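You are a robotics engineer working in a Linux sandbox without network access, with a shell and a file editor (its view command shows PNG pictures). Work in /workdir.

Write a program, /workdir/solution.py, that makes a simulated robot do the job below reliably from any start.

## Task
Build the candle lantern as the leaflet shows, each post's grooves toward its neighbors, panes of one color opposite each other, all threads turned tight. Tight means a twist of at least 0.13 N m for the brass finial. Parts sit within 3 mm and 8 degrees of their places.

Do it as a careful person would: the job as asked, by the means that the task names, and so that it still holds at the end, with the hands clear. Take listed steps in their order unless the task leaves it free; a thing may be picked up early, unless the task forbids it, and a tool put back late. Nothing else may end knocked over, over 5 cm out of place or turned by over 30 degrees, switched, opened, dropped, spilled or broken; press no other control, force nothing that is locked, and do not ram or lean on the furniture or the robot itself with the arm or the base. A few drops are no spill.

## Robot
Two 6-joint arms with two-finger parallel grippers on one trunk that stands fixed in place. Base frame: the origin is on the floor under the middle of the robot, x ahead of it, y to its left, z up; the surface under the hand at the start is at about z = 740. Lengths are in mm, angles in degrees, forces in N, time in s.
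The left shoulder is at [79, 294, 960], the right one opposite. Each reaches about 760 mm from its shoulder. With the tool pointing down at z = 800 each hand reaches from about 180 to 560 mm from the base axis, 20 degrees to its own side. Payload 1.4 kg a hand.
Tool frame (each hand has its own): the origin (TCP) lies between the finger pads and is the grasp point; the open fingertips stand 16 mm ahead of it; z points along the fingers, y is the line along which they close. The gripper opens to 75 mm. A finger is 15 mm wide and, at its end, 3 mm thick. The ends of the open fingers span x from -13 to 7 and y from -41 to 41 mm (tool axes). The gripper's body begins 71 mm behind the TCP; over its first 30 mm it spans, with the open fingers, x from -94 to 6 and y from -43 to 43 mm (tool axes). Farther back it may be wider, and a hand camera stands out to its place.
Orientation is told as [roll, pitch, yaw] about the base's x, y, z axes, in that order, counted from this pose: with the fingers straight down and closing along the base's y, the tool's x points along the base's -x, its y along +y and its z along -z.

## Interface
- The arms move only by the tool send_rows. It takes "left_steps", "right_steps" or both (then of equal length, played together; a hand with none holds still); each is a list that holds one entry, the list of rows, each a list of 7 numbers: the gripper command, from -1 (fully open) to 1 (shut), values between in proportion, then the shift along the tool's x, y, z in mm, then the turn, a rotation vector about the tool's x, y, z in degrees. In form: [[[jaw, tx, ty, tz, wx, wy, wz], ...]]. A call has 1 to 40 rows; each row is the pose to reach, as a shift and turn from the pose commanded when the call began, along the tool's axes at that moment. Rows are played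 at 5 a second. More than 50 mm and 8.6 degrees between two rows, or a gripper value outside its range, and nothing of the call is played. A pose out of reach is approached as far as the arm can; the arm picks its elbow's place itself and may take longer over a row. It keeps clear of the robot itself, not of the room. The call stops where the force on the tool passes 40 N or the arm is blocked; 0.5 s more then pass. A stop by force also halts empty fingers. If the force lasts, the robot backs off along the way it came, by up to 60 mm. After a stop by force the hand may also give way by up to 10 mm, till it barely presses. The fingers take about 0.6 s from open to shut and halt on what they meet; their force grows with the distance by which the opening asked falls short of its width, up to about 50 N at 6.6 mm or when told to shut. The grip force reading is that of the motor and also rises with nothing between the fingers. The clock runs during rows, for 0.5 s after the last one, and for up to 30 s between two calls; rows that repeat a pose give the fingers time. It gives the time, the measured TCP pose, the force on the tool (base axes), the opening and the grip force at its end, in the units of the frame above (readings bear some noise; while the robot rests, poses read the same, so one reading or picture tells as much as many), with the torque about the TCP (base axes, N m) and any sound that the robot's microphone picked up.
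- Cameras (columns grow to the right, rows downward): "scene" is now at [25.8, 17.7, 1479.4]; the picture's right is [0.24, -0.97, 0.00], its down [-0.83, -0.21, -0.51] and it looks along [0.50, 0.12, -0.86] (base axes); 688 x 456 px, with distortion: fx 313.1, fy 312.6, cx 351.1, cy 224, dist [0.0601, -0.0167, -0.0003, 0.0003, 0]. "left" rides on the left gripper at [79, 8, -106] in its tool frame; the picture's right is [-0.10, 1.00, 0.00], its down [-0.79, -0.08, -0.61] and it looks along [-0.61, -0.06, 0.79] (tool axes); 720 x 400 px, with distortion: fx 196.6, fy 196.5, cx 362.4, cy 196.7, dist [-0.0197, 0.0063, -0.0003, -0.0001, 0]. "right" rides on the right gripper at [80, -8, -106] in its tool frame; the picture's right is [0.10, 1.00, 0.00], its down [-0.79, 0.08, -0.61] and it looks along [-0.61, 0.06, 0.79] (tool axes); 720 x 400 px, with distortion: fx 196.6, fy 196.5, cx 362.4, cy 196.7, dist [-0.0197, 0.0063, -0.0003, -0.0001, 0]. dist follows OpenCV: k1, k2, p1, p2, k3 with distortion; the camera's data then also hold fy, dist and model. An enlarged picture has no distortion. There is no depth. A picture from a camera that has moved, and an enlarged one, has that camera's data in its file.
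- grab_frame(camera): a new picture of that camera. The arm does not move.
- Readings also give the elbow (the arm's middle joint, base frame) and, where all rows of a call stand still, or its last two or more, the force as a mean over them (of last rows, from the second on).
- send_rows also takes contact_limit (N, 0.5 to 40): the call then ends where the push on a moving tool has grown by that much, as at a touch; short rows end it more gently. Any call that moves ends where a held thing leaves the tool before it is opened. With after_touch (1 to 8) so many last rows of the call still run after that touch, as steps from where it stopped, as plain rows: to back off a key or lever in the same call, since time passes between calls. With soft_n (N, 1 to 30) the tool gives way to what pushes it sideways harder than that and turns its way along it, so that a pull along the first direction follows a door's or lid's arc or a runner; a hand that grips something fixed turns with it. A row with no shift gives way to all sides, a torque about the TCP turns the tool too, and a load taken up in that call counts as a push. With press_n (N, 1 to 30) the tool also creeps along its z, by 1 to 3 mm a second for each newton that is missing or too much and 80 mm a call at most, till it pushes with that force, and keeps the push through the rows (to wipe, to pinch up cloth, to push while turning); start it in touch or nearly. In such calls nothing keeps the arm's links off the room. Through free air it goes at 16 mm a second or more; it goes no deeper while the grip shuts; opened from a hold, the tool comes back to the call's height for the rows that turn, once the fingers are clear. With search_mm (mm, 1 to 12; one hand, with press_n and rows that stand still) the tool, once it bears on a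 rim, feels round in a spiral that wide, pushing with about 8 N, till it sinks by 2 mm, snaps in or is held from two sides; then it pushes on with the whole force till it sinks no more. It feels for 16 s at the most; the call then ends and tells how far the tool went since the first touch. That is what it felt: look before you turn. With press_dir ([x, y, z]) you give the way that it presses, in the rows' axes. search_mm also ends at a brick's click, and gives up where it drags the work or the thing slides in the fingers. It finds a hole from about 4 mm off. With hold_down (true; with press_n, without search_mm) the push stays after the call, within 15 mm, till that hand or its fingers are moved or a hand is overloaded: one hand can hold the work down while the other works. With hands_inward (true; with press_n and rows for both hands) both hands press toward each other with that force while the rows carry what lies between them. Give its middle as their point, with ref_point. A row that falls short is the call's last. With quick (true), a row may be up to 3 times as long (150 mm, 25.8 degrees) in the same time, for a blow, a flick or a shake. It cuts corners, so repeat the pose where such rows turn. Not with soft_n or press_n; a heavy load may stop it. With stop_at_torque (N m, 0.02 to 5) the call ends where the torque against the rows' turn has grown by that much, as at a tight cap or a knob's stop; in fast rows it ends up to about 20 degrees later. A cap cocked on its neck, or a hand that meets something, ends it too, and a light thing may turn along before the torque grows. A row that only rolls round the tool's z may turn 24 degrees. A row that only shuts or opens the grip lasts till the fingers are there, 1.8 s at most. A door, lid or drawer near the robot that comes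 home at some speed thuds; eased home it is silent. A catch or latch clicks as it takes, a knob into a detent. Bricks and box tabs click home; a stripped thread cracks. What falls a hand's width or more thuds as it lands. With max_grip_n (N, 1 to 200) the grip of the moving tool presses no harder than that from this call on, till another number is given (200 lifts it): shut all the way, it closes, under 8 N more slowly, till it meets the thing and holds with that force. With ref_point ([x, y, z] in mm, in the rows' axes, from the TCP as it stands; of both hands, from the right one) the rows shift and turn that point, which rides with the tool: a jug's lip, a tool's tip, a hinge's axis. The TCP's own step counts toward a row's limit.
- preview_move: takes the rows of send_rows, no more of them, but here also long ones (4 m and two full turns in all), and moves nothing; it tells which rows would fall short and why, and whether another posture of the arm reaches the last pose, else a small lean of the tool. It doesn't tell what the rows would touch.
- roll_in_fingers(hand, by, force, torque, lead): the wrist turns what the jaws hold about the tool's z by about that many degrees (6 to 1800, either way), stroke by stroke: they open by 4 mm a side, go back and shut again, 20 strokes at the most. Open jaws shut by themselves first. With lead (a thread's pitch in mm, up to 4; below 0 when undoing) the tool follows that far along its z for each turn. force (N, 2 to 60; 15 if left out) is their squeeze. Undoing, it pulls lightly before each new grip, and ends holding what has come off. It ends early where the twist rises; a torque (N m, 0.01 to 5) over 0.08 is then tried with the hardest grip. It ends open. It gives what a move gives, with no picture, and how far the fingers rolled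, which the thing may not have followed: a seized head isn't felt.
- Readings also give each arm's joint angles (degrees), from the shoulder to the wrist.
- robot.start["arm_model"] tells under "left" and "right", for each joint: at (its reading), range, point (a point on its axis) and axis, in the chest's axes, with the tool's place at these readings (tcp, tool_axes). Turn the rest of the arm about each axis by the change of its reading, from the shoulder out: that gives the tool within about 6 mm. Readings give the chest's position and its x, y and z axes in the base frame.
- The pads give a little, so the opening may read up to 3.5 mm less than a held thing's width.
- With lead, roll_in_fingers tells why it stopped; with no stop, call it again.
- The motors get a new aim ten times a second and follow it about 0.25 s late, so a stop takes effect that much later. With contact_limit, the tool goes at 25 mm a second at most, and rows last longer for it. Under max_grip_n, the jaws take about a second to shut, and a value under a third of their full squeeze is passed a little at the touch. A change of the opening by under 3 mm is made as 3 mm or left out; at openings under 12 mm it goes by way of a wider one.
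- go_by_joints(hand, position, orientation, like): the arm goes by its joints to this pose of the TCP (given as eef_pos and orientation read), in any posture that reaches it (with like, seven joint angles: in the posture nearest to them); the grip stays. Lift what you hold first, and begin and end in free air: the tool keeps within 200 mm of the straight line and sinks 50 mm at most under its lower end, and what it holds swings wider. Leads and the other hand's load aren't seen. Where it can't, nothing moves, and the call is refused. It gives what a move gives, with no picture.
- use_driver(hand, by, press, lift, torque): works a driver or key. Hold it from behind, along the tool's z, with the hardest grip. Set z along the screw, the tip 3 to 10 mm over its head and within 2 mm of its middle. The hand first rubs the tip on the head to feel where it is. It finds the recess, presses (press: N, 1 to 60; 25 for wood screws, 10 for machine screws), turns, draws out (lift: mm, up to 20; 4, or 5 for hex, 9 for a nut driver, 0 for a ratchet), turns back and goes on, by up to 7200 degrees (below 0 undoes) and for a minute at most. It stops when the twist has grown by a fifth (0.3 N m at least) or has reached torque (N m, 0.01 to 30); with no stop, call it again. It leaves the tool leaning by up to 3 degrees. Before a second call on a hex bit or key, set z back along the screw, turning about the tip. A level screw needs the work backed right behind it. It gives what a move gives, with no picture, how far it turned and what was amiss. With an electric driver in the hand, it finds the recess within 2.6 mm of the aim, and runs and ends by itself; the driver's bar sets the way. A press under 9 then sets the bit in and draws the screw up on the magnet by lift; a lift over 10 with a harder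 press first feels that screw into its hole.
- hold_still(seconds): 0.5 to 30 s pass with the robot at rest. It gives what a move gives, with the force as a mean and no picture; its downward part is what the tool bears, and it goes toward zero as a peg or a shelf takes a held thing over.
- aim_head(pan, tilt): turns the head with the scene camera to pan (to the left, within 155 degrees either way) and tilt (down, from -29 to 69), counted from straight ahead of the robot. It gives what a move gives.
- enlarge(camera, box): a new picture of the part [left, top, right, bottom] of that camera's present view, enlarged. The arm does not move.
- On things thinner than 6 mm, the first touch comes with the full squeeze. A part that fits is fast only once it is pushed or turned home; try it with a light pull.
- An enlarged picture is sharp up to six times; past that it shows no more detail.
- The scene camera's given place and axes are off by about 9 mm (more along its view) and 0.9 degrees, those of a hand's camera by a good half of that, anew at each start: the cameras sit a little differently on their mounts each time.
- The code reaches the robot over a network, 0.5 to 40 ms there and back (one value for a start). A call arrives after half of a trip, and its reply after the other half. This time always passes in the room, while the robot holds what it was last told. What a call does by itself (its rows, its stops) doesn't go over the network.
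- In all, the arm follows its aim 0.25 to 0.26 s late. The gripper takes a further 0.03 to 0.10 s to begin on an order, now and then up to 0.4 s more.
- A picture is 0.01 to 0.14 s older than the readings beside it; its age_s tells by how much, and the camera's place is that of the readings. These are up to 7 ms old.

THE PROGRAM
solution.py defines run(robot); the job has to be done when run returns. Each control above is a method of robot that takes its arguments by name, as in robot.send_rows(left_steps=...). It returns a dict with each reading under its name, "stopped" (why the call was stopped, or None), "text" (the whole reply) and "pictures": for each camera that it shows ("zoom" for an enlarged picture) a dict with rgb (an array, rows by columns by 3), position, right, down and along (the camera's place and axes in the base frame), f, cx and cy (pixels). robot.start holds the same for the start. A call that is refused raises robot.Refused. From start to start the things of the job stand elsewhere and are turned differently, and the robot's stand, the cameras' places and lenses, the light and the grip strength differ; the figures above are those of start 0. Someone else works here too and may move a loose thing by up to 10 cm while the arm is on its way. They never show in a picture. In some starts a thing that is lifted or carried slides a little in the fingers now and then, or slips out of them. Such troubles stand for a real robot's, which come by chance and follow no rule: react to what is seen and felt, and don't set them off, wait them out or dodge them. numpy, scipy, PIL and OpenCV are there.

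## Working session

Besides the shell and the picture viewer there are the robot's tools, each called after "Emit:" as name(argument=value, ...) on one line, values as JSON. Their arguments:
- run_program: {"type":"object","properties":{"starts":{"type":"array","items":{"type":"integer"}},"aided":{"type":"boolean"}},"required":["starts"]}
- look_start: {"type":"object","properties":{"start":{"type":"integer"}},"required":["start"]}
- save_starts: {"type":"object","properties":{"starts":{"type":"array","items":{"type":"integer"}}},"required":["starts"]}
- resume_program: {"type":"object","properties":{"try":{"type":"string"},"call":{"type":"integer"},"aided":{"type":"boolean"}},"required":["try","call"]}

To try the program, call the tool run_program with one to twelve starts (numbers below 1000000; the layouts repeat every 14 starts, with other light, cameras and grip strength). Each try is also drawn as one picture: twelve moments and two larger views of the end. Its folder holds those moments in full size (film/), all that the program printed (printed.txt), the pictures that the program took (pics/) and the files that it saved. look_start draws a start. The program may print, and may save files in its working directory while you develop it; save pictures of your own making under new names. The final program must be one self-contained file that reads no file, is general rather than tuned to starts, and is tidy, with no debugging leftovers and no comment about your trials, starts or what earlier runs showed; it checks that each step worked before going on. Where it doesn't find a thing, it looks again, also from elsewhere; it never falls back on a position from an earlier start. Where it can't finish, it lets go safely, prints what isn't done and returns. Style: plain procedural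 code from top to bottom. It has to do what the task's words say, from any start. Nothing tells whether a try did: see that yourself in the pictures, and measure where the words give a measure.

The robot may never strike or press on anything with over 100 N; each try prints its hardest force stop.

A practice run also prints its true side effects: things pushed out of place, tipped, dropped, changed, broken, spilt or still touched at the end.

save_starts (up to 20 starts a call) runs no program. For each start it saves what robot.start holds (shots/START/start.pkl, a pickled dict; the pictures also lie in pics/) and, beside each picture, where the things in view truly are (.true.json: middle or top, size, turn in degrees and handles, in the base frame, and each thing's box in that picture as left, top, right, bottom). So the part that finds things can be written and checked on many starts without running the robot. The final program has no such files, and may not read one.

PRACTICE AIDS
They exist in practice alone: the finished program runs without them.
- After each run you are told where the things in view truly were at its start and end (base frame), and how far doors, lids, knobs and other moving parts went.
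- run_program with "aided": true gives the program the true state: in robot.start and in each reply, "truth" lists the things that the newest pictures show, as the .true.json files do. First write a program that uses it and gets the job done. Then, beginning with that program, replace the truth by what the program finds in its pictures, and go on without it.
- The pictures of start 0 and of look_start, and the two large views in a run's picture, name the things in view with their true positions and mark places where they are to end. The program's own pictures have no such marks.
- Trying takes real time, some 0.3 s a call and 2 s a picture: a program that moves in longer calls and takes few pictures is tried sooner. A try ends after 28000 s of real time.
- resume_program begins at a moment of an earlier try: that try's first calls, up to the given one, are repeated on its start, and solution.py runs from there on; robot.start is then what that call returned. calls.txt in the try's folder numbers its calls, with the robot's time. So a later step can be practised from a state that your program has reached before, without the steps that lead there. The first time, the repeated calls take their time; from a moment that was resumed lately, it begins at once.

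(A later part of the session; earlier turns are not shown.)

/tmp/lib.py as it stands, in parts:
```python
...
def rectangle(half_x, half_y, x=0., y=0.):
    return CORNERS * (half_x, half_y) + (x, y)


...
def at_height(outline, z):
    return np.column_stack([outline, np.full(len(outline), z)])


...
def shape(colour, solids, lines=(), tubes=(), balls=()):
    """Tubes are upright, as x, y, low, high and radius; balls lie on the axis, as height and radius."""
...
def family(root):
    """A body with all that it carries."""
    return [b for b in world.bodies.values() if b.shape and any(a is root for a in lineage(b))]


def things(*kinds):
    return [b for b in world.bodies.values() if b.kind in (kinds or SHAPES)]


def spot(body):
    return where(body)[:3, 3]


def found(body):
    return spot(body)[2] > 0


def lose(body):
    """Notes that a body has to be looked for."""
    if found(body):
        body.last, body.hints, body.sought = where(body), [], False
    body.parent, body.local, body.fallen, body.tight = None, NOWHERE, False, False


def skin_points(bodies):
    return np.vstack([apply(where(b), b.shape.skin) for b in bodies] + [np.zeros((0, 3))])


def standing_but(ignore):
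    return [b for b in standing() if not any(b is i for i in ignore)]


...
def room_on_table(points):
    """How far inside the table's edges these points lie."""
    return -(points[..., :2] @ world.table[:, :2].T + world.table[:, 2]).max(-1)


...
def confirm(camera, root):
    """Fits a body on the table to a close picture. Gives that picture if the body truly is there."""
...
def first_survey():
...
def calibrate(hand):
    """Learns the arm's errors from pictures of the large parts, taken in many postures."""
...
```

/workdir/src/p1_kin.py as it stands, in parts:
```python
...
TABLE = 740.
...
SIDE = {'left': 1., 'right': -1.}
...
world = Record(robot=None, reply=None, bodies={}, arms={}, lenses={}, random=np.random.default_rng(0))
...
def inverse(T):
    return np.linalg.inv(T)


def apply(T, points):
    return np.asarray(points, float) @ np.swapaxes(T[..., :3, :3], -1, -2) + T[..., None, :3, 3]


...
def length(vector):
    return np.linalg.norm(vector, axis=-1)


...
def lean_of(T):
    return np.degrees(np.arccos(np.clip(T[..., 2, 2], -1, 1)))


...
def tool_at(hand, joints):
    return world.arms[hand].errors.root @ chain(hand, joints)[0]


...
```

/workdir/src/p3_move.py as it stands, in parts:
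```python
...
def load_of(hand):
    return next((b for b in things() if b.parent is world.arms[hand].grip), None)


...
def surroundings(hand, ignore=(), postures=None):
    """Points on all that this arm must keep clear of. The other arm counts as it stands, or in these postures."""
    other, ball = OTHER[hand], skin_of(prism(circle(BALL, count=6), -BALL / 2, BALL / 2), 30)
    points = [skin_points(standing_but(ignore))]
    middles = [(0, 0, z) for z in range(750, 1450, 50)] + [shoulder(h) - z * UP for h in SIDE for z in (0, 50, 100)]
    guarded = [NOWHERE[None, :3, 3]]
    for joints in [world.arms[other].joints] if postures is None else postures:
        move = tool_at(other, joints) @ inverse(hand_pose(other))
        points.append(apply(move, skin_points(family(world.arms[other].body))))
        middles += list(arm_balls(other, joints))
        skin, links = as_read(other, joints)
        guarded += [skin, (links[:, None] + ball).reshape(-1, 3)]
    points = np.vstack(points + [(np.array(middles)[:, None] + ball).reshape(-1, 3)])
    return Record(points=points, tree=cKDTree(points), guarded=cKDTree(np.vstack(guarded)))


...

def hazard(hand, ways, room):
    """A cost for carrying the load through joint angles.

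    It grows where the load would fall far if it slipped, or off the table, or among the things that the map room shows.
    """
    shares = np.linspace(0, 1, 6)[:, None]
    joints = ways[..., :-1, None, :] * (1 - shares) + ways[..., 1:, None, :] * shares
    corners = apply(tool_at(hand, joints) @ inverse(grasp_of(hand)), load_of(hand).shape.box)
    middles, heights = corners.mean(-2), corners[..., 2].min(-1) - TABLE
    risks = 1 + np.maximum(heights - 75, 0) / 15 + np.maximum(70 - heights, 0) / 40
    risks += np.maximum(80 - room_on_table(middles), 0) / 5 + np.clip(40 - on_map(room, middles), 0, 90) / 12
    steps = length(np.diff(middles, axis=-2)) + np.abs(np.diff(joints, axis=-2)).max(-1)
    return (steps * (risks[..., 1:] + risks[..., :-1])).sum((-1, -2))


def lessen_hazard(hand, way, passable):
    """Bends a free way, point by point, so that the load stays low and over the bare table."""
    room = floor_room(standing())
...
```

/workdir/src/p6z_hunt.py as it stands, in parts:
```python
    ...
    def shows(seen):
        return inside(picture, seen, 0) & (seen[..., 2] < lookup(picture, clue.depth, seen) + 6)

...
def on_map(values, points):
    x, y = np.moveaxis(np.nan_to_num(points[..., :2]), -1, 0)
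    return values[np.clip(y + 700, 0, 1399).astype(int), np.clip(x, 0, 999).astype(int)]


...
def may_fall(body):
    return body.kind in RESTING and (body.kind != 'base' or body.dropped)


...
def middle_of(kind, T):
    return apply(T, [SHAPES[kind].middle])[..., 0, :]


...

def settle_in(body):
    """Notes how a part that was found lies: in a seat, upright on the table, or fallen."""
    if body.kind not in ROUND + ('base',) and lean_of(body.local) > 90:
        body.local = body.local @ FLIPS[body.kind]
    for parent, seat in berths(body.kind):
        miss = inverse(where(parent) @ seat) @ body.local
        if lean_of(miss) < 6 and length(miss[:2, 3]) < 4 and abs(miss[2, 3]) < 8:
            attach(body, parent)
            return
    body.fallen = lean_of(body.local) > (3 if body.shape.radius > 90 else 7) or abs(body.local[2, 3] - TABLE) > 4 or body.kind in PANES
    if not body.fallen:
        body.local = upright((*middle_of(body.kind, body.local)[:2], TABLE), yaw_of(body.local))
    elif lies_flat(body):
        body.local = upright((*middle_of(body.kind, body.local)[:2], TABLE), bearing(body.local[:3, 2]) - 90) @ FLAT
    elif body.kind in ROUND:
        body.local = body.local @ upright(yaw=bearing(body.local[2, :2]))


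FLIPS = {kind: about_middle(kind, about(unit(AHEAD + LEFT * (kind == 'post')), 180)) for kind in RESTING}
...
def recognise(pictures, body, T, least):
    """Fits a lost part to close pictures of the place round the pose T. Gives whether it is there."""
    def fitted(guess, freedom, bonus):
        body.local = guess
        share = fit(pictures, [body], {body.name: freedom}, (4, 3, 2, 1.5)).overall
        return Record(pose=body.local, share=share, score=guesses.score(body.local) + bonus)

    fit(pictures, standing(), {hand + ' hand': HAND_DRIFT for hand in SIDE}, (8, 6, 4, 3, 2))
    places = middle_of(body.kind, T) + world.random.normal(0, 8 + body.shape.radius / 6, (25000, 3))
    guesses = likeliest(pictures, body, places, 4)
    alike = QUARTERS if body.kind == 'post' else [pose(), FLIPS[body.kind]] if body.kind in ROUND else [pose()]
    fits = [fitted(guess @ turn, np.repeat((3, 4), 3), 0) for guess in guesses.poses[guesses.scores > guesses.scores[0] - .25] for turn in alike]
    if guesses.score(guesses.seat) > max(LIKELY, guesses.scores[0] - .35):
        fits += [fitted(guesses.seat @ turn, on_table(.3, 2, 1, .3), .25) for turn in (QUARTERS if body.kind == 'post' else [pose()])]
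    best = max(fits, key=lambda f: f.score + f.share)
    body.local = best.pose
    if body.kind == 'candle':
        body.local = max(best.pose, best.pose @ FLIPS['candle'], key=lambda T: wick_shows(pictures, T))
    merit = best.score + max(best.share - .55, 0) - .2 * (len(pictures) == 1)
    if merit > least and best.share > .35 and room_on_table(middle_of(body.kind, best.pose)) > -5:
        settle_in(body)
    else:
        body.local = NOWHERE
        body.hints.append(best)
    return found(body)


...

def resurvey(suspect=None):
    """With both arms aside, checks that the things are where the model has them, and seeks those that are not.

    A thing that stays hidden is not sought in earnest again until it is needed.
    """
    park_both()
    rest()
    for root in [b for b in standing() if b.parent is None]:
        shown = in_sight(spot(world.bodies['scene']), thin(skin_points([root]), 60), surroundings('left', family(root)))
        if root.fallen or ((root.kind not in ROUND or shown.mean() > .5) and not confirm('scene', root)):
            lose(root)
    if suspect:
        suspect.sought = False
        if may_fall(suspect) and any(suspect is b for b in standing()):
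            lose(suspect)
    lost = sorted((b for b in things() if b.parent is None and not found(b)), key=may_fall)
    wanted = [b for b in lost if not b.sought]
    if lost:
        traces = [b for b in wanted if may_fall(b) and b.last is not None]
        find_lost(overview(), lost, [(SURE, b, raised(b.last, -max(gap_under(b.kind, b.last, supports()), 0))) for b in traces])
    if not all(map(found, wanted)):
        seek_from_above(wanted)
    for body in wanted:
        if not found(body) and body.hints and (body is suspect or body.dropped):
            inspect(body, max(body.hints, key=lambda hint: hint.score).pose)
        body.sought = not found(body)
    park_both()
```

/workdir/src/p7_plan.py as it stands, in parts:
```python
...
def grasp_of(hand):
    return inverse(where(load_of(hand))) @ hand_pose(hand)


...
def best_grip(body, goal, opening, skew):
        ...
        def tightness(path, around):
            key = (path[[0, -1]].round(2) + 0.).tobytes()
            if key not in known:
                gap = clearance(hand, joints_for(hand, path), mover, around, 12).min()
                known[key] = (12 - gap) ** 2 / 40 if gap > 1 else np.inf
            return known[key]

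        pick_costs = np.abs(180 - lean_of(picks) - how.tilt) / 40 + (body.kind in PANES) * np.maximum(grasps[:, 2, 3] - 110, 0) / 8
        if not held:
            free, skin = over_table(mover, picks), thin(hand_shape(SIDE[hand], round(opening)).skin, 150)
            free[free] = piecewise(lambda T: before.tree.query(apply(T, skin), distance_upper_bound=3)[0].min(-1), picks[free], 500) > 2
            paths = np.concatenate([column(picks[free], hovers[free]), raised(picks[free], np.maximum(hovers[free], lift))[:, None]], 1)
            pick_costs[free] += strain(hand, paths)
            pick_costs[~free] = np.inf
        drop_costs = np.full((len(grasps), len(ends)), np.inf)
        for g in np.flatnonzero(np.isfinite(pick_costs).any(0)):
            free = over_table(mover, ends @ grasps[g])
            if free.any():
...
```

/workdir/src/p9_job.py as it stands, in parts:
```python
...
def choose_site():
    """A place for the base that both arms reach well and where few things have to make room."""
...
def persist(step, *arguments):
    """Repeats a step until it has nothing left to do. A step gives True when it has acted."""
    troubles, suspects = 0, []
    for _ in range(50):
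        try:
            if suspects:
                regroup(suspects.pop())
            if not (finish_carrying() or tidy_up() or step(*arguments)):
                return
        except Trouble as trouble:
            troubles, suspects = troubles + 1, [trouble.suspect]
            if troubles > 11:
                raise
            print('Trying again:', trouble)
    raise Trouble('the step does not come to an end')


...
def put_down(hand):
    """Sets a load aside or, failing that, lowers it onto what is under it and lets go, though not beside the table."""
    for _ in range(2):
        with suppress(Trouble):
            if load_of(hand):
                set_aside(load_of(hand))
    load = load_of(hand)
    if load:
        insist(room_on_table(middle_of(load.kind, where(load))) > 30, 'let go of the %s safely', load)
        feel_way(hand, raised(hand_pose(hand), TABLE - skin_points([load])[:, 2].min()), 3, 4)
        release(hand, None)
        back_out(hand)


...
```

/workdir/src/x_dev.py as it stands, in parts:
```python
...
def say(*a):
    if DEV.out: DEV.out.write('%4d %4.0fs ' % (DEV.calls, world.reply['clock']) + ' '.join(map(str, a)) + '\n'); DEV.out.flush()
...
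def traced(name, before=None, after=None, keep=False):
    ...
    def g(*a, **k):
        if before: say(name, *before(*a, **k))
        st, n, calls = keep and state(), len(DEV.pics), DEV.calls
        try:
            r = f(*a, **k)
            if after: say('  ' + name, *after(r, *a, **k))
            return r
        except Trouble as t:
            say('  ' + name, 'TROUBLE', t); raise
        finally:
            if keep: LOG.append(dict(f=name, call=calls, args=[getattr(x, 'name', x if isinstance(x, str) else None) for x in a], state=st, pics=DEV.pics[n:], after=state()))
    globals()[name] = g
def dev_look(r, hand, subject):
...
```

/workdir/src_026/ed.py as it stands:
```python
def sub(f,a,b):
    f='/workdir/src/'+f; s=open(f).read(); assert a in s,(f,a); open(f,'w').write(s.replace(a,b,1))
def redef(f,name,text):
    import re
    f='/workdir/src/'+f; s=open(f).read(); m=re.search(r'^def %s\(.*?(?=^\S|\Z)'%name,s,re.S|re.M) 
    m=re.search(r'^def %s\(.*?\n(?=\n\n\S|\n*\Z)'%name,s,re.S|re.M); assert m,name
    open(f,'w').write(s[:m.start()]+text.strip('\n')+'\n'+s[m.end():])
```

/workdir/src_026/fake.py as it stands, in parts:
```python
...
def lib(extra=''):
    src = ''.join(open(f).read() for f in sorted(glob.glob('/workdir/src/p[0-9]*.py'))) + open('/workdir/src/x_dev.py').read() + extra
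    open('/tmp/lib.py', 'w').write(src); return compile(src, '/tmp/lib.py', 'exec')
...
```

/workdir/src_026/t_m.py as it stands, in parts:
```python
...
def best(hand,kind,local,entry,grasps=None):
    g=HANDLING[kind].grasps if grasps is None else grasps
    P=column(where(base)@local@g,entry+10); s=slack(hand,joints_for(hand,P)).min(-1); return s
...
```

View /workdir/v/p.png

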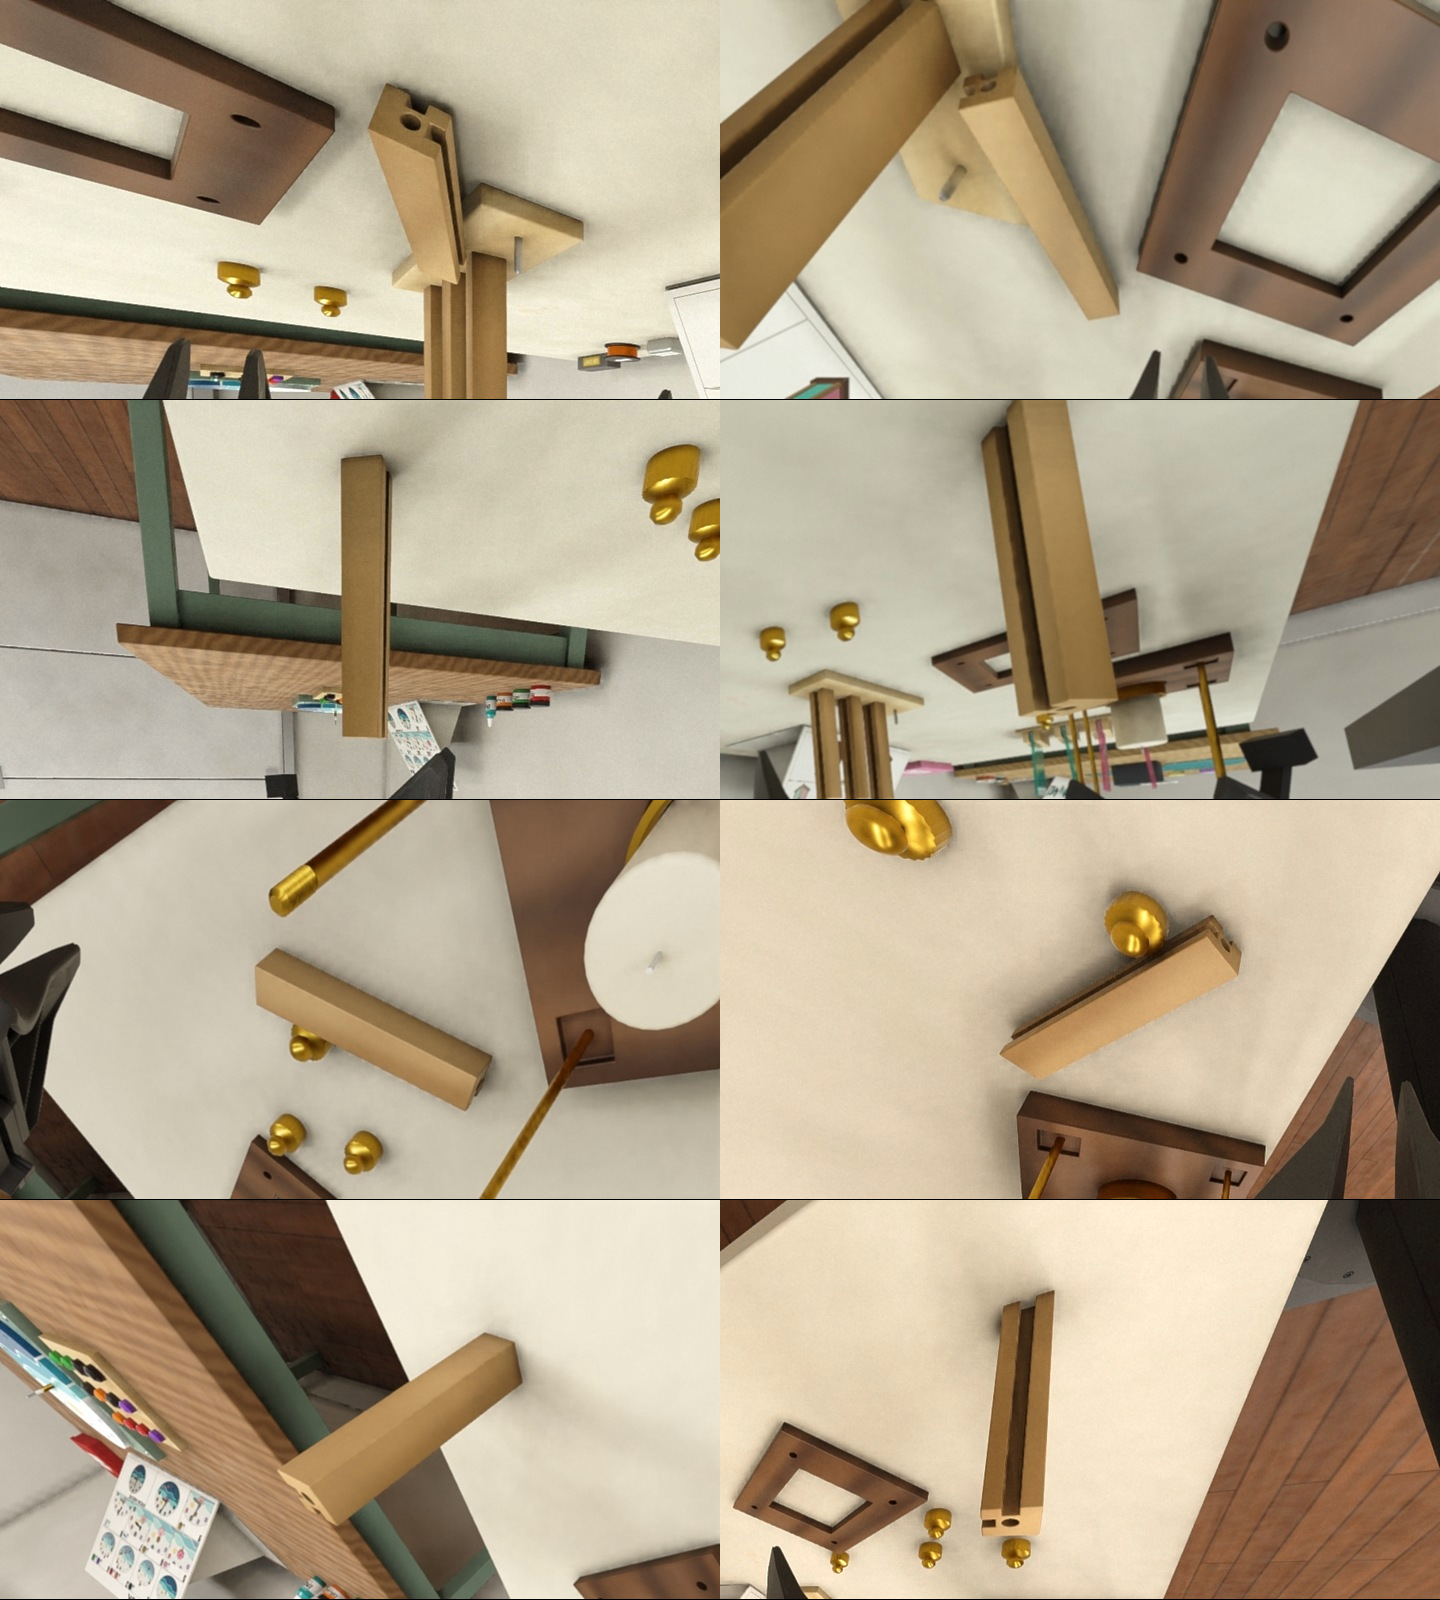

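```bash
cd /workdir/src; cat p5_find.py; cat ed.py
```

```text
# ---------------------------------------------------------------- finding things

WORK_AREA = np.stack(np.meshgrid(np.arange(150., 900, 6), np.arange(-560., 620, 6), TABLE), -1).reshape(-1, 3)
WORK_DEPTH = 560.
SYMMETRY = {'leaflet': 120, 'base': 90, 'frame': 90, 'holder': 180, 'rack': 360}
LOOSE = ['rack', 'holder', 'base', 'frame', 'leaflet', 'cup', 'candle'] + ['finial %d' % i for i in range(4)]


def lay_out_model():
    """Enters all things of the job; they stay nowhere until they are found."""
    for name in LOOSE:
        add_body(name, name.split()[0], NOWHERE)
    for i in range(4):
        add_body('post %d' % i, 'post', PEG_SEATS[i], world.bodies['holder'])
        add_body('pane %d' % i, PANES[i // 2], SLOT_SEATS[i], world.bodies['rack'])


def distance_to_arms(points):
    return np.min([length(points[..., :2] - shoulder(hand)[:2]) for hand in SIDE], 0)


def floor_points(ignore=()):
    """A search tree of the points of the table that things other than these stand over."""
    return cKDTree(skin_points(standing_but([b for root in ignore for b in family(root)]))[:, :2])


def pattern(root):
    """Coloured points and upper edges of a body and its load, in its own frame, and points just beside it."""
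    paint, edges, skin = {}, [], []
    for body in family(root):
        T, form = inverse(where(root)) @ where(body), body.shape
        upper = form.paint[form.paint[:, 2] >= form.paint[:, 2].max() / 2]
        paint.setdefault(form.colour, []).append(apply(T, upper * (.9, .9, 1)))
        level = (form.points[:, 2] >= upper[:, 2].min()) & (np.abs(form.ways[:, 2]) < .1)
        edges.append(np.hstack([apply(T, form.points[level]), form.ways[level] @ T[:3, :3].T]))
        skin.append(apply(T, form.skin))
    edges = thin(np.vstack(edges), 80)
    beside = world.random.uniform(-1, 1, (2000, 3)) * (root.shape.box[0] + (16, 16, 0))
    beside = thin(beside[cKDTree(np.vstack(skin)).query(beside)[0] > 9], 50)
    return Record(edges=edges[:, :3], ways=edges[:, 3:], beside=beside,
                  paint={colour: thin(np.vstack(points), 50) for colour, points in paint.items()})


def vacant_pixels(picture, root):
    """The part of a picture that no other known thing covers."""
    vacant, back = np.ones(picture.size[::-1], np.uint8), inverse(where(picture.camera))
    for body in things():
        if found(body) and lineage(body)[-1] is not root:
            for solid in body.shape.solids:
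                seen = apply(back @ where(body), solid)
                if seen[:, 2].min() > 25:
                    cv2.fillConvexPoly(vacant, cv2.convexHull(project(picture, seen).astype(np.int32)), 0)
    return cv2.erode(vacant, np.ones((5, 5)))


def likely_places(picture, root, count):
    """The poses on the table at which a body fits the picture best."""
    marks, back, vacant = pattern(root), inverse(where(picture.camera)), vacant_pixels(picture, root)
    own = colour_map(picture, root.shape.colour) * vacant
    others = [b for b in things() if b is not root and b.parent is None and found(b)]
    places = WORK_AREA[(distance_to_arms(WORK_AREA) < 740 + .4 * root.shape.radius) & (room_on_table(WORK_AREA) > -15)]
    places = places[inside(picture, apply(back, places), 0)]
    if others and len(places):
        taken = cKDTree(np.vstack([apply(where(b), b.shape.paint)[:, :2] for b in others]))
        places = places[taken.query(places[:, :2])[0] > min(root.shape.box[0, :2].min() - 6, 40)]
    if root.kind in SYMMETRY:
        colour, points = list(marks.paint.items())[0 if root.kind == 'base' else -1]
        likeness = colour_map(picture, colour) * vacant
        shares = piecewise(lambda p: lookup(picture, likeness, apply(back, p[:, None] + points * (.7, .7, 1))).mean(-1), places, 2000)
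        places = places[np.argsort(-shares)[:900]]

    def score(T):
        spill = 0 if root.kind == 'candle' else lookup(picture, own, apply(back @ T, marks.beside)).mean(-1)
        return sum(match(picture, marks, back @ T, 6, vacant)) - .7 * spill

    span = 360 if root.kind == 'base' and len(family(root)) > 3 else SYMMETRY.get(root.kind, 1)
    yaws = np.arange(-150, span - 150, 3 if root.kind == 'leaflet' else 9)
    poses = upright(places[:, None], yaws).reshape(-1, 4, 4)
    scores, best = piecewise(score, poses, 1000), []
    while len(best) < count and len(scores):
        best.append(poses[scores.argmax()])
        far = length(poses[:, :3, 3] - best[-1][:3, 3]) > max(root.shape.radius / 4, 20)
        poses, scores = poses[far], scores[far]
    return best


def tell_colours(picture, panes):
    """Of the four panes in the rack, those two are the pink ones that look most so."""
    def pinkness(pane):
        top = apply(inverse(where(picture.camera)) @ where(pane), prism(circle(35) * (1, 0), 100, 112))
        return lookup(picture, colour_map(picture, 'pink') - colour_map(picture, 'teal'), top).sum()

    for i, pane in enumerate(sorted(panes, key=pinkness, reverse=True)):
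        pane.kind, pane.shape = PANES[i // 2], SHAPES[PANES[i // 2]]


def notch_marks(picture, post, moves):
    """For moves of a post, how much more its top looks notched toward +x and +y than toward -x and -y."""
    seen = apply(inverse(where(picture.camera)) @ where(post), TOP_GRID.reshape(-1, 3))
    shown = (inside(picture, seen) & unhidden(blockers(picture), seen)).reshape(TOP_GRID.shape[:2])
    colours = cv2.blur(np.log(lookup(picture, picture.smooth, seen) + 10).reshape(TOP_GRID.shape), (4, 4))
    spots = apply(moves[..., None, :, :] @ QUARTERS, [(7.3, 0, 0), (7.3, 6.3, 0), (7.3, -6.3, 0)])
    spots = tuple(np.moveaxis((spots[..., :2] * 2 + 32).round().clip(0, 64).astype(int), -1, 0))
    middle, left, right = np.moveaxis(colours[spots], -2, 0)
    marks = np.clip(np.minimum(length(middle - left), length(middle - right)) / .35 - length(left - right), 0, 1)
    return np.where(cv2.erode(shown.astype(np.uint8), np.ones((5, 5)))[spots].all(-1), marks, .4) @ (1, 1, -1, -1)


def face_grooves(pictures, post):
    """Turns a post of the model so that its grooves lie where its top shows notches. Gives whether it had to."""
    yaws = np.arange(-180, 180, 90 if post.last is None or post.parent is world.bodies['base'] else 7.5)
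    shifts = TOP_GRID[28:37:2, 28:37:2].reshape(-1, 3) * (1, 1, 0)
    scores = .3 * (np.abs(yaws) < 25)
    for picture in pictures:
        steep = unit(apply(inverse(where(post)), [spot(picture.camera)])[0] - POST_HEIGHT * UP)[2]
        marks = notch_marks(picture, post, upright(shifts[:, None], yaws)) - (length(shifts)[:, None] / 5) ** 2
        scores = scores + np.clip(3 * steep - .6, 0, 1) * marks.max(0)
    yaw = yaws[scores.argmax()] * (abs(yaws[scores.argmax()]) > 25)
    post.local = post.local @ upright(yaw=yaw)
    return yaw != 0


def stand_on_table(camera, root):
    """Slides a body along the line of sight until it stands upright on the table."""
    eye, point = spot(camera), apply(where(root), [root.shape.middle])[0]
    height = root.shape.middle[2]
    point = eye + (point - eye) * (TABLE + height - eye[2]) / (point[2] - eye[2])
    root.local = upright(point, yaw_of(where(root))) @ pose(-root.shape.middle)


def confirm(camera, root):
    """Fits a body on the table to a close picture. Gives that picture if the body truly is there."""
    bodies, big = family(root), root.kind in SYMMETRY
    picture = snap(camera, corners_of(bodies), 10)
    search([picture], bodies, root, (3, 3, 5, .6, .6, 3) if big else (3, 3, 0, 0, 0, 0), 5, 400)
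    freedom = {root.name: on_table(8, 3, 8, 1) if big else on_table(4, 1e-3)}
    panes = [b for b in bodies if b.parent is world.bodies['rack']]
    if len(panes) == 4:
        tell_colours(picture, panes)
    for pane in panes:
        search([picture], [pane], pane, (1, .2, 0, 2.2, 0, .1), 3, 150)
        freedom[pane.name] = (1, .2, 1e-3, 1.5, .1, .2)
    fit([picture], bodies, freedom, (6, 4, 3, 2))
    for post in [b for b in bodies if b.kind == 'post']:
        face_grooves([picture], post)
    result = fit([picture], bodies, freedom, (2, 1.5, 1.2))
    colour = match(picture, template(picture, bodies), np.eye(4)[None], 0)[0][0]
    stand_on_table(picture.camera, root)
    picture.maps.clear()
    return picture if result.overall > .45 and colour > .4 and sum(result.count.values()) > 12 else None


def find(picture, root):
    """Looks for a body all over a picture. Gives a close picture of it, or None."""
    root.local, tries = NOWHERE, []
    for T in likely_places(picture, root, 4 if root.kind in SYMMETRY else 8):
        root.local = T
        tries.append((search([picture], family(root), root, (4, 4, 0, 0, 0, 4 * (root.kind in SYMMETRY)), 4, 200), root.local))
    for _, T in sorted(tries, key=lambda t: -t[0])[:3]:
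        root.local = T
        close = confirm(picture.camera.name, root)
        if close:
            return close
    root.local = NOWHERE
    return None


def overview():
    return mosaic('scene', prism(np.array([(200, -480), (200, 560), (800, -450), (800, 520)]), TABLE, TABLE + 120))


def note_table_outline(picture):
    """Finds the table's near edge, and its sides close behind that, where it stands out against the floor."""
    grid = np.stack(np.meshgrid(np.arange(120., 900, 5), np.arange(-620., 700, 5), TABLE), -1)[:, :, 0]
    seen = apply(inverse(where(picture.camera)), grid)
    top = (lookup(picture, colour_map(picture, 'table'), seen) > .4) & inside(picture, seen)
    _, labels, sizes, _ = cv2.connectedComponentsWithStats(cv2.morphologyEx(top.astype(np.uint8), cv2.MORPH_OPEN, np.ones((5, 5))))
    points = grid[labels == 1 + sizes[1:, cv2.CC_STAT_AREA].argmax()][:, :2]
    edges = ConvexHull(points).equations
    depths = -(edges[:, :2] @ points.T + edges[:, 2:])
    near = ((depths < 15).sum(1) * (edges[:, 0] < -.5)).argmax()
    along = edges[near, 1::-1] * (1, -1)
    sides = points[depths[near] < 280] @ along
    world.table = np.vstack([edges, (*along, -sides.max()), (*-along, sides.min()), -edges[near] - (0, 0, WORK_DEPTH)])


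def level_camera(pictures, roots):
    """Corrects the scene camera's pose so that these bodies stand flat on the table."""
    freedom = {'scene': np.repeat((10, 1), 3), **{root.name: on_table(20, 3) for root in roots}}
    fit(pictures, [b for root in roots for b in family(root) if root.kind != 'rack' or b is root], freedom, (8, 6, 4, 3, 2, 1.5, 1.2))


def first_survey():
    park_both()
    command('aim_head', pan=5, tilt=55)
    rest()
    half = world.lenses['scene'].size / 2
    add_body('scene', 'camera', camera_pose(enlarged('scene', half, half)))
    lay_out_model()
    world.table = ConvexHull(rectangle(170, 400, 500, 50)).equations
    picture = overview()
    note_table_outline(picture)
    big = things('rack', 'holder', 'base', 'frame')
    close = [find(picture, root) for root in big]
    level_camera([p for p in close if p], [root for root in big if found(root)])
    for name in LOOSE[4:]:
        find(picture, world.bodies[name])


def in_view(hand, T, points):
    """For poses of the hand, which of the points its camera sees past the fingers."""
    seen = apply(inverse(T @ world.bodies[hand].local), points)
    x, y = np.moveaxis(seen[..., :2] / np.maximum(seen[..., 2:], 1), -1, 0)
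    return (seen[..., 2] > 60) & (np.abs(x) < 1.2) & (y > -.92) & (y < -.12)


def in_sight(eyes, points, around, near=8.):
    """For each eye, which of the points it has a free line of sight to."""
    ways = eyes[..., None, :] - points
    steps = np.arange(near, 200, 6.)[:, None] / length(ways)[..., None, None]
    return around.tree.query(points[:, None] + ways[..., None, :] * steps, distance_upper_bound=7)[0].min(-1) > 6


def random_hand_poses(hand, low, high, count):
    """Reachable poses with the tool in a box, and their joint angles."""
    position = world.random.uniform(low, high, (count, 3))
    yaw = bearing(position - shoulder(hand)) + world.random.uniform(-110, 110, count)
    T = tool(position, yaw, world.random.uniform(-10, 75, count)) @ pose(axes=about([1, 0, 0], world.random.normal(0, 14, count)))
    joints = joints_for(hand, T)
    reached = slack(hand, joints) > 5
    return T[reached], joints[reached]


def best_view(hand, points, weights):
    """The joint angles from which the hand's camera sees most of these points, and which of them it sees."""
    T, joints = random_hand_poses(hand, (200, 200 * SIDE[hand] - 380, 950), (680, 200 * SIDE[hand] + 380, 1120), 6000)
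    eyes, around = (T @ world.bodies[hand].local)[:, :3, 3], surroundings(hand)
    shown = in_view(hand, T, points) & (length(points - eyes[:, None]) < 1.5 * (eyes[:, None, 2] - TABLE))
    best = thin(np.argsort(-(shown @ weights))[:150], 60)
    best = best[clearance(hand, joints[best], loaded_bulk(hand), around, 45) > 40]
    if len(best) == 0:
        raise Trouble('the %s hand has nowhere to look from' % hand)
    shown = shown[best] & in_sight(eyes[best], points, around)
    return joints[best][(shown @ weights).argmax()], shown[(shown @ weights).argmax()]


def poses_facing(hand, point, count):
    """Reachable poses of the hand, well above the table, in which its camera faces a point, and their joint angles."""
    yaw = bearing(point - shoulder(hand)) + world.random.uniform(-130, 130, count)
    T = tool(np.zeros(3), yaw, world.random.uniform(-10, 85, count)) @ pose(axes=about(AHEAD, world.random.normal(0, 20, count)))
    seen = unit(world.random.uniform((-.9, -.75, 1), (.9, -.3, 1), (count, 1, 3))) * world.random.uniform(180, 460, (count, 1, 1))
    T = pose(point - apply(T @ world.bodies[hand].local, seen)[:, 0]) @ T
    joints = joints_for(hand, T)
    reached = (slack(hand, joints) > 5) & (T[:, 2, 3] > TABLE + 100)
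    return T[reached], joints[reached]


def watch(hand, points, across, postures=None, ignore=()):
    """Brings this hand's camera to where it sees these points, looking along across if it can.

    It keeps clear of the other arm in these postures. Where it finds no such place, it stays where it is.
    """
    middle = points.mean(0)
    T, joints = poses_facing(hand, middle, 9000)
    eyes = (T @ world.bodies[hand].local)[:, :3, 3]
    costs = 1 - np.abs(unit(middle - eyes) @ across) + np.abs(length(middle - eyes) - 230) / 400
    costs += np.maximum(20 - slack(hand, joints), 0) / 50 + 2 * (1 - in_view(hand, T, points).mean(-1))
    best = np.argsort(costs)[:900]
    costs[best] += 1.5 * (1 - in_sight(eyes[best], points, surroundings(hand, ignore, postures), 22).mean(-1))
    best = best[np.argsort(costs[best])]
    mover, around, tries = loaded_bulk(hand), surroundings(hand, postures=postures), 0
    for i in best:
        if tries < 4 and clearance(hand, joints[[i]], mover, around, 45)[0] > 40:
            tries += 1
            if try_travel(hand, joints[i], 30):
                settle(hand)
                return


def sub(f,a,b):
    f='/workdir/src/'+f; s=open(f).read(); assert a in s,(f,a); open(f,'w').write(s.replace(a,b,1))
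def redef(f,name,text):
    import re
    f='/workdir/src/'+f; s=open(f).read(); m=re.search(r'^def %s\(.*?(?=^\S|\Z)'%name,s,re.S|re.M) 
    m=re.search(r'^def %s\(.*?\n(?=\n\n\S|\n*\Z)'%name,s,re.S|re.M); assert m,name
    open(f,'w').write(s[:m.start()]+text.strip('\n')+'\n'+s[m.end():])
```

```bash
cd /workdir/src; cat p6_cal.py; sed -n 1,60p p1_kin.py; grep -n "def room_on_table" -A8 p*.py; grep -n "def floor_room" -A8 p*.py
```

```text
# ---------------------------------------------------------------- calibration

def calibrated_camera(hand, readings, values):
    """The true pose of the hand's camera at these joint readings, if the arm's errors have these values."""
    errors = arm_errors(hand, values)
    return errors.root @ chain(hand, true_joints(hand, readings, errors))[0] @ world.arms[hand].mount @ errors.mount


def calibration_views(hand, marks, count):
    """Joint angles from which the marks are in view, chosen to tell most about the arm's errors."""
    T, joints = random_hand_poses(hand, (200, 200 * SIDE[hand] - 350, 930), (620, 200 * SIDE[hand] + 350, 1120), 20000)
    shown = np.array([in_view(hand, T, corners_of([b])).all(-1) & (length(T[:, :3, 3] - spot(b)) < 430) for b in marks])
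    joints = joints[np.argsort(-shown.sum(0).clip(0, 2), kind='stable')[:min(500, shown.any(0).sum())]]
    joints = joints[clearance(hand, joints, loaded_bulk(hand), surroundings(hand), 65) > 60]
    if len(joints) < count:
        raise Trouble('no views for calibrating the %s arm' % hand)
    back = inverse(calibrated_camera(hand, joints, ERROR_MEAN))
    slopes = np.stack([to_six(back @ calibrated_camera(hand, joints, ERROR_MEAN + e * 1e-3)) * 1e3 for e in np.diag(ERROR_SPREAD)], -1)
    slopes /= np.array([.5, .5, .5, .1, .1, .1])[:, None]
    gains = np.swapaxes(slopes, 1, 2) @ slopes
    known, chosen = np.eye(len(ERROR_MEAN)), []
    for _ in range(count):
        best = np.linalg.slogdet(known + gains)[1].argmax()
        known = known + gains[best]
        chosen.append(joints[best])
    ordered = [world.arms[hand].joints]
    while chosen:
        ordered.append(chosen.pop(np.abs(np.array(chosen) - ordered[-1]).max(1).argmin()))
    return ordered[1:]


def solve_errors(hand, sightings):
    """Fits the arm's errors to the camera poses that were seen. Gives the sightings that agree with the result."""
    arm = world.arms[hand]
    readings, poses, weights = (np.array([getattr(s, key) for s in sightings]) for key in ('readings', 'pose', 'weight'))

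    def misses(errors):
        return (weights @ to_six(inverse(poses) @ calibrated_camera(hand, readings, errors))[..., None])[..., 0]

    def misfit(errors):
        miss = misses(errors)
        return np.concatenate([(errors - ERROR_MEAN) / ERROR_SPREAD, (miss / (1 + (length(miss)[:, None] / 5) ** 2) ** .45).ravel()])

    arm.errors = arm_errors(hand, least_squares(misfit, arm.errors.values, x_scale=ERROR_SPREAD, max_nfev=20).x)
    world.bodies[hand].local = arm.mount @ arm.errors.mount
    note_readings()
    return [seen for seen, miss in zip(sightings, length(misses(arm.errors.values))) if miss < 6]


def weight_of(covariance, floor):
    return np.linalg.cholesky(np.linalg.inv(covariance + np.diag(np.repeat(floor, 3) ** 2))).T


def sight_marks(hand, picture, marks, rough):
    """Where the hand's camera truly is, told from the marks in its picture; None if they do not show well."""
    arm, camera = world.arms[hand], world.bodies[hand]
    mount, best = camera.local, None
    for _ in range(4 if rough else 2):
        search([picture], marks, camera, np.repeat((9, 4), 3) if rough else np.repeat((2, 1), 3), 6 if rough else 3, 1000)
        result = fit([picture], marks, {hand: np.repeat((15, 3), 3)}, (6, 4, 3, 2, 2, 1.5, 1.2))
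        if result.overall > (best.share if best else .6):
            best = Record(pose=where(camera), readings=arm.readings, share=result.overall,
                          weight=weight_of(result.covariance, (.35, .07)))
        camera.local = mount
        if best and best.share > .75:
            break
    return best


def calibrate(hand):
    """Learns the arm's errors from pictures of the large parts, taken in many postures."""
    sightings, agreeing = [], []
    for count in (9, 5, 5, 5):
        roots = [b for b in things('base', 'frame', 'holder') if found(b)]
        for joints in calibration_views(hand, roots, count):
            if not try_travel(hand, joints, 45):
                continue
            settle(hand)
            shown = [b for root in roots if in_view(hand, hand_pose(hand), corners_of([root])).mean() > .5 for b in family(root)]
            rough = len(agreeing) < 4
            seen = shown and sight_marks(hand, snap(hand, corners_of(shown), 35 if rough else 20), shown, rough)
            if seen:
                sightings.append(seen)
                agreeing = solve_errors(hand, sightings)
        if len(agreeing) >= max(7, .7 * len(sightings)):
            world.arms[hand].calibrated = True
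            park(hand)
            return
        resurvey()
    raise Trouble('the %s arm could not be calibrated' % hand)


"""Builds the candle lantern.

The program keeps a small model of the table: each thing has a shape and a pose, and the poses are fitted to the
edges and colours in the pictures. Both arms are first calibrated against that model. Each part is then taken,
lined up with its place under the eyes of the hand cameras, set in by feel and checked.
Lengths are in mm, angles in degrees, forces in N. A pose is a 4 x 4 matrix.
"""
from contextlib import suppress
from functools import lru_cache
from types import SimpleNamespace as Record

import cv2
import numpy as np
from scipy.optimize import least_squares
from scipy.sparse.csgraph import dijkstra
from scipy.spatial import ConvexHull, cKDTree
from scipy.spatial.transform import Rotation

TABLE = 740.
PEDESTAL = np.array([162., 450., 862.])
SIDE = {'left': 1., 'right': -1.}
OTHER = {'left': 'right', 'right': 'left'}
JOINT_LOW = np.array([-148., -88., 25., -88., 2., -118.])
JOINT_HIGH = np.array([173., 118., 175., 88., 178., 118.])
# The usual size and the spread of an arm's errors, in the order of arm_errors.
ERROR_MEAN, ERROR_SPREAD = np.array([
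    (0, 1), (.4, .7), (-.3, .9), (1, 2.5), (0, 2.2), (0, 2.5), (0, 15), (0, 10), (-1, 4), (0, .3), (-.95, .4), (0, .2),
    (0, 3), (0, 5), (0, 7), (0, .5), (0, .4), (0, .4),
    (0, .01), (.04, .02), (.1, .1), (.23, .2), (.12, .2), (0, .01), (0, .01), (.02, .03), (0, .02), (.17, .12), (.24, .15), (0, .01)]).T
AHEAD, LEFT, UP = np.eye(3)
FINGERS_DOWN = np.diag([-1., 1., -1.])

world = Record(robot=None, reply=None, bodies={}, arms={}, lenses={}, random=np.random.default_rng(0))


class Trouble(Exception):
    """A step did not go as planned. The suspect is a thing that may not lie as the model has it."""

    def __init__(self, text, suspect=None):
        super().__init__(text)
        self.suspect = suspect


# ---------------------------------------------------------------- poses

def rotation(vector):
    vector = np.asarray(vector, float)
    matrices = Rotation.from_rotvec(vector.reshape(-1, 3), degrees=True).as_matrix()
    return matrices.reshape(vector.shape[:-1] + (3, 3))


def about(axis, angle):
    return rotation(np.asarray(angle, float)[..., None] * axis)


def pose(position=(0, 0, 0), axes=np.eye(3)):
    position = np.asarray(position, float)
    T = np.zeros(np.broadcast_shapes(position.shape[:-1], axes.shape[:-2]) + (4, 4))
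    T[..., :3, :3], T[..., :3, 3], T[..., 3, 3] = axes, position, 1
    return T
p4_see.py:235:def room_on_table(points):
p4_see.py-236-    """How far inside the table's edges these points lie."""
p4_see.py-237-    return -(points[..., :2] @ world.table[:, :2].T + world.table[:, 2]).max(-1)
p4_see.py-238-
p4_see.py-239-
p4_see.py-240-def colour_map(picture, colour):
p4_see.py-241-    """For each pixel, from 0 to 1, how like this colour it is."""
p4_see.py-242-    if 'features' not in picture.maps:
p4_see.py-243-        red, green, blue = np.moveaxis(np.log((picture.smooth + 8) / (table_colour(picture).astype(np.float32) + 8)), -1, 0)
p8x_push.py:9:def floor_room(bodies):
p8x_push.py-10-    """A map of how far each square mm of the table is from these bodies; negative within them."""
p8x_push.py-11-    taken = (relief(bodies) > TABLE).astype(np.uint8)
p8x_push.py-12-    return cv2.distanceTransform(1 - taken, cv2.DIST_L2, 3) - cv2.distanceTransform(taken, cv2.DIST_L2, 3)
p8x_push.py-13-
p8x_push.py-14-
p8x_push.py-15-def awkwardness(points):
p8x_push.py-16-    """A cost for places on the table that are hard to reach, or near its edge."""
p8x_push.py-17-    beyond = np.maximum(np.abs(distance_to_arms(points) - 380) - 130, 0) + np.maximum(250 - points[..., 0], 0)
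```

```bash
cd /workdir/src; cat > /tmp/e.py <<'E'
from ed import *
# post way up
sub('p6z_hunt.py', """    if body.kind not in ROUND + ('base',) and lean_of(body.local) > 90:
        body.local = body.local @ FLIPS[body.kind]
""", """    if body.kind not in ROUND + ('base',):
        body.local = min(body.local, body.local @ FLIPS[body.kind], key=lambda T: lean_of(T) + foot_travel(body, T) / 3)
""")
sub('p6z_hunt.py', "def settle_in(body):", '''def foot_travel(body, T):
    """The ends of a post look alike; its foot is likely the one that lies nearer to where the foot was."""
    return length(T[:2, 3] - body.last[:2, 3]) if body.kind == 'post' and body.last is not None else 0


def settle_in(body):''')
sub('p7_plan.py', """        if not held:
            free, skin""", """        pick_costs += 7 * (body.kind == 'post') * (twins[:, None, 2, 2] < 0)
        if not held:
            free, skin""")
# phantoms far from the fall
sub('p6z_hunt.py', """    if merit > least and best.share""", """    if body.kind not in ROUND and body.last is not None:
        merit -= max(length(middle_of(body.kind, best.pose) - middle_of(body.kind, body.last), ) - 200, 0) / 300
    if merit > least and best.share""".replace('body.last), )','body.last))'))
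# covered stands
sub('p6z_hunt.py', """        if root.fallen or ((root.kind not in ROUND or shown.mean() > .5) and not confirm('scene', root)):
            lose(root)
""", """        before = root.local
        if root.fallen or ((root.kind not in ROUND or shown.mean() > .5) and not confirm('scene', root)):
            root.local = before
            if not covered(root):
                lose(root)
""")
sub('p6z_hunt.py', "def resurvey(suspect=None):", '''def covered(stand):
    """Whether a part that has just been dropped may lie on this thing and hide it."""
    dropped = [b for b in things() if b.dropped and not (found(b) or b.sought)]
    return not may_fall(stand) and any(length(b.last[:2, 3] - spot(stand)[:2]) < stand.shape.radius + 50 for b in dropped)


def resurvey(suspect=None):''')
sub('p3_move.py', """    points = [skin_points(standing_but(ignore))]
""", """    missing = [b for b in things('base', 'rack', 'holder', 'leaflet') if not found(b) and b.last is not None]
    points = [skin_points(standing_but(ignore))] + [apply(b.last @ inverse(NOWHERE), skin_points(family(b))) for b in missing]
""")
sub('p3_move.py', '''    """Points on all that this arm must keep clear of. The other arm counts as it stands, or in these postures."""''',
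'''    """Points on all that this arm must keep clear of.

    The other arm counts as it stands, or in these postures. A large thing that is missing counts where it last stood.
    """''')
redef('p3_move.py', 'hazard', '''
def hazard(hand, ways, room):
    """A cost for carrying the load through joint angles.

    It grows where the load would fall far if it slipped, or topple off the table, or land among the things that the
    map room shows.
    """
    shares, form = np.linspace(0, 1, 6)[:, None], load_of(hand).shape
    joints = ways[..., :-1, None, :] * (1 - shares) + ways[..., 1:, None, :] * shares
    T, size = tool_at(hand, joints) @ inverse(grasp_of(hand)), np.ptp(form.box, axis=0)
    landings = apply(T, at_height(rectangle(*np.maximum(.8 * size[2] - 1.6 * size[:2], 0)), 0) + form.middle)
    middles, heights = landings.mean(-2), apply(T, form.box)[..., 2].min(-1) - TABLE
    risks = 1 + np.maximum(heights - 75, 0) / 15 + np.maximum(70 - heights, 0) / 40
    risks += np.maximum(80 - room_on_table(landings).min(-1), 0) / 5 + np.clip(40 - on_map(room, middles), 0, 90) / 12
    steps = length(np.diff(middles, axis=-2)) + np.abs(np.diff(joints, axis=-2)).max(-1)
    return (steps * (risks[..., 1:] + risks[..., :-1])).sum((-1, -2))
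''')
redef('p9_job.py', 'prepare', '''
def calibrate_arms():
    for hand in SIDE:
        if not world.arms[hand].calibrated:
            calibrate(hand)
    resurvey()
    world.site = choose_site()


def prepare():
    first_survey()
    persist(calibrate_arms)
''')
sub('p1_kin.py', "lenses={}, random", "lenses={}, rack_home=None, random")
sub('p1_kin.py', """        self.suspect = suspect

""", """        self.suspect = suspect


# Pictures that show too little can make a fit or a plan fail; that is met like any other trouble.
MISHAPS = (Trouble, ValueError, IndexError, RuntimeError, cv2.error)

""")
sub('p9_job.py', """        except Trouble as trouble:
            troubles, suspects = troubles + 1, [trouble.suspect]""", """        except MISHAPS as trouble:
            troubles, suspects = troubles + 1, [getattr(trouble, 'suspect', None)]""")
sub('p9_job.py', """            except Trouble as trouble:
                print('The %s hand:'""", """            except MISHAPS as trouble:
                print('The %s hand:'""")
sub('p9_job.py', "with suppress(Trouble):", "with suppress(*MISHAPS):")
sub('p9_job.py', """    except Trouble as trouble:
        print('Giving up""", """    except MISHAPS as trouble:
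        print('Giving up""")
sub('x_dev.py', """        except Trouble as t:
            say('  ' + name, 'TROUBLE', t); raise
""", """        except Trouble as t:
            say('  ' + name, 'TROUBLE', t); raise
        except MISHAPS as t:
            import traceback; say('  ' + name, 'CRASH', traceback.format_exc()); raise
""")
E
python3 - < /tmp/e.py && cat t_r.py t_n.py | head -60; grep -n "merit" p6z_hunt.py
```

```text
# dry run with statistics of loaded routes
src=open('/workdir/src/t_n.py').read().replace("import resource\n","""import resource
_fr=find_route
def find_route(h,g,m):
    t=time.process_time(); r=_fr(h,g,m)
    if load_of(h):
        if r is None: world.q+=' NONE'; return r
        e=r; J=np.vstack([joint_steps(h,a,b,10) for a,b in zip(e,e[1:])]); C=apply(tool_at(h,J)@inverse(grasp_of(h)),load_of(h).shape.box); P=np.column_stack([C.mean(1)[:,:2],C[...,2].min(1)]); d=length(np.diff(P[:,:2],axis=0))
        world.q+='\\n   %s rows %d len %d high %d top %d edge %d cpu %.1f'%(load_of(h).kind,sum(len(joint_steps(h,a,b,30)) for a,b in zip(e,e[1:])),d.sum(),d[P[1:,2]>TABLE+120].sum(),P[:,2].max()-TABLE,room_on_table(P).min(),time.process_time()-t)
    return r
""").replace("world.o=''","world.o=world.q=''").replace("world.o,flush","world.o,world.q,flush").replace("rectangle(350,600,560,50)","rectangle(350,600,565,50)")
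exec(src)
# dry run of the planning on all layouts with a kinematic robot and perfect sight
from fake import *
exec(lib()); command=_command
draw_out=lambda h,s:slide_to(h,raised(aim_of(h),40)); settle=lambda h:None; look=lambda h,s:None; face_grooves=lambda p,b:0; rest=lambda s=.5:None; resurvey=lambda s=None:None
_sj=set_jaws
def set_jaws(h,o,rows=1,**k):
    _sj(h,o,rows,**k)
    if o==0: world.robot.grip=HANDLING[world.next.kind].width; world.robot.r[h+'_grip_width']=world.robot.grip; world.reply=world.robot.r; note_readings()
_carry=carry
def carry(body,goal,plan):
    world.next=body; g=plan.grasp; world.o+=' %s:%s%d/%.0f%s'%(body.kind[:2],plan.hand[0],np.degrees(np.arccos(-g[2,2]+1e-9*np.sign(g[2,2]))),plan.cost,'*' if goal.direct else '' if goal.parent else '^'); _carry(body,goal,plan); body.local=plan.target
_watch=watch
def watch(h,p,a,q=None,ignore=()):
    _watch(h,p,a,q,ignore); v=spot(world.bodies[h])-p.mean(0); world.o+='(%d %.1f)'%(length(v),abs(a@v)/length(v))
def regroup(s): raise SystemError
def screw_down(f):
    p=plan_strokes(f); world.o+=' %s%d'%(p.hand[0],p.angle); f.tight=True
import resource
_fp=fit_panes
def fit_panes(kind):
    n=len(in_lantern(*PANES)); pickle.dump(state(),open('/workdir/cases/L%d_%d.st'%(S,n),'wb')); return _fp(kind)
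STEPS[4]=('',fit_panes,'pink pane'); STEPS[5]=('',fit_panes,'teal pane')
for S in map(int,sys.argv[1:]):
    R=Fake(S,globals()); begin(R); t=time.time(); from_truth(R.start['truth']); world.o=''
    world.table=ConvexHull(rectangle(350,600,560,50) if S!=8 else np.array([(285,-35),(700,380),(1000,0),(400,-700),(150,-500)])).equations
    if S==8: world.table=pickle.loads(pickle.load(open('/tmp/s36.pkl','rb')))['rest']['table']
    for n in ('frame','cup','candle'):
        if n not in world.bodies: add_body(n,n,upright((420,-380,740)))
    try:
        for h in SIDE: park(h)
        world.rack_home=None; world.site=choose_site()
        for _,step,*a in STEPS: persist(step,*a)
    except SystemError as e: world.o+=' FAIL '
    print('L%d'%S,world.site[:2],'%ds'%(time.time()-t),'sim %d'%R.r['clock'],'%dMB'%(resource.getrusage(0).ru_maxrss//1024),world.o,flush=True)
248:    merit = best.score + max(best.share - .55, 0) - .2 * (len(pictures) == 1)
250:        merit -= max(length(middle_of(body.kind, best.pose) - middle_of(body.kind, body.last)) - 200, 0) / 300
251:    if merit > least and best.share > .35 and room_on_table(middle_of(body.kind, best.pose)) > -5:
```

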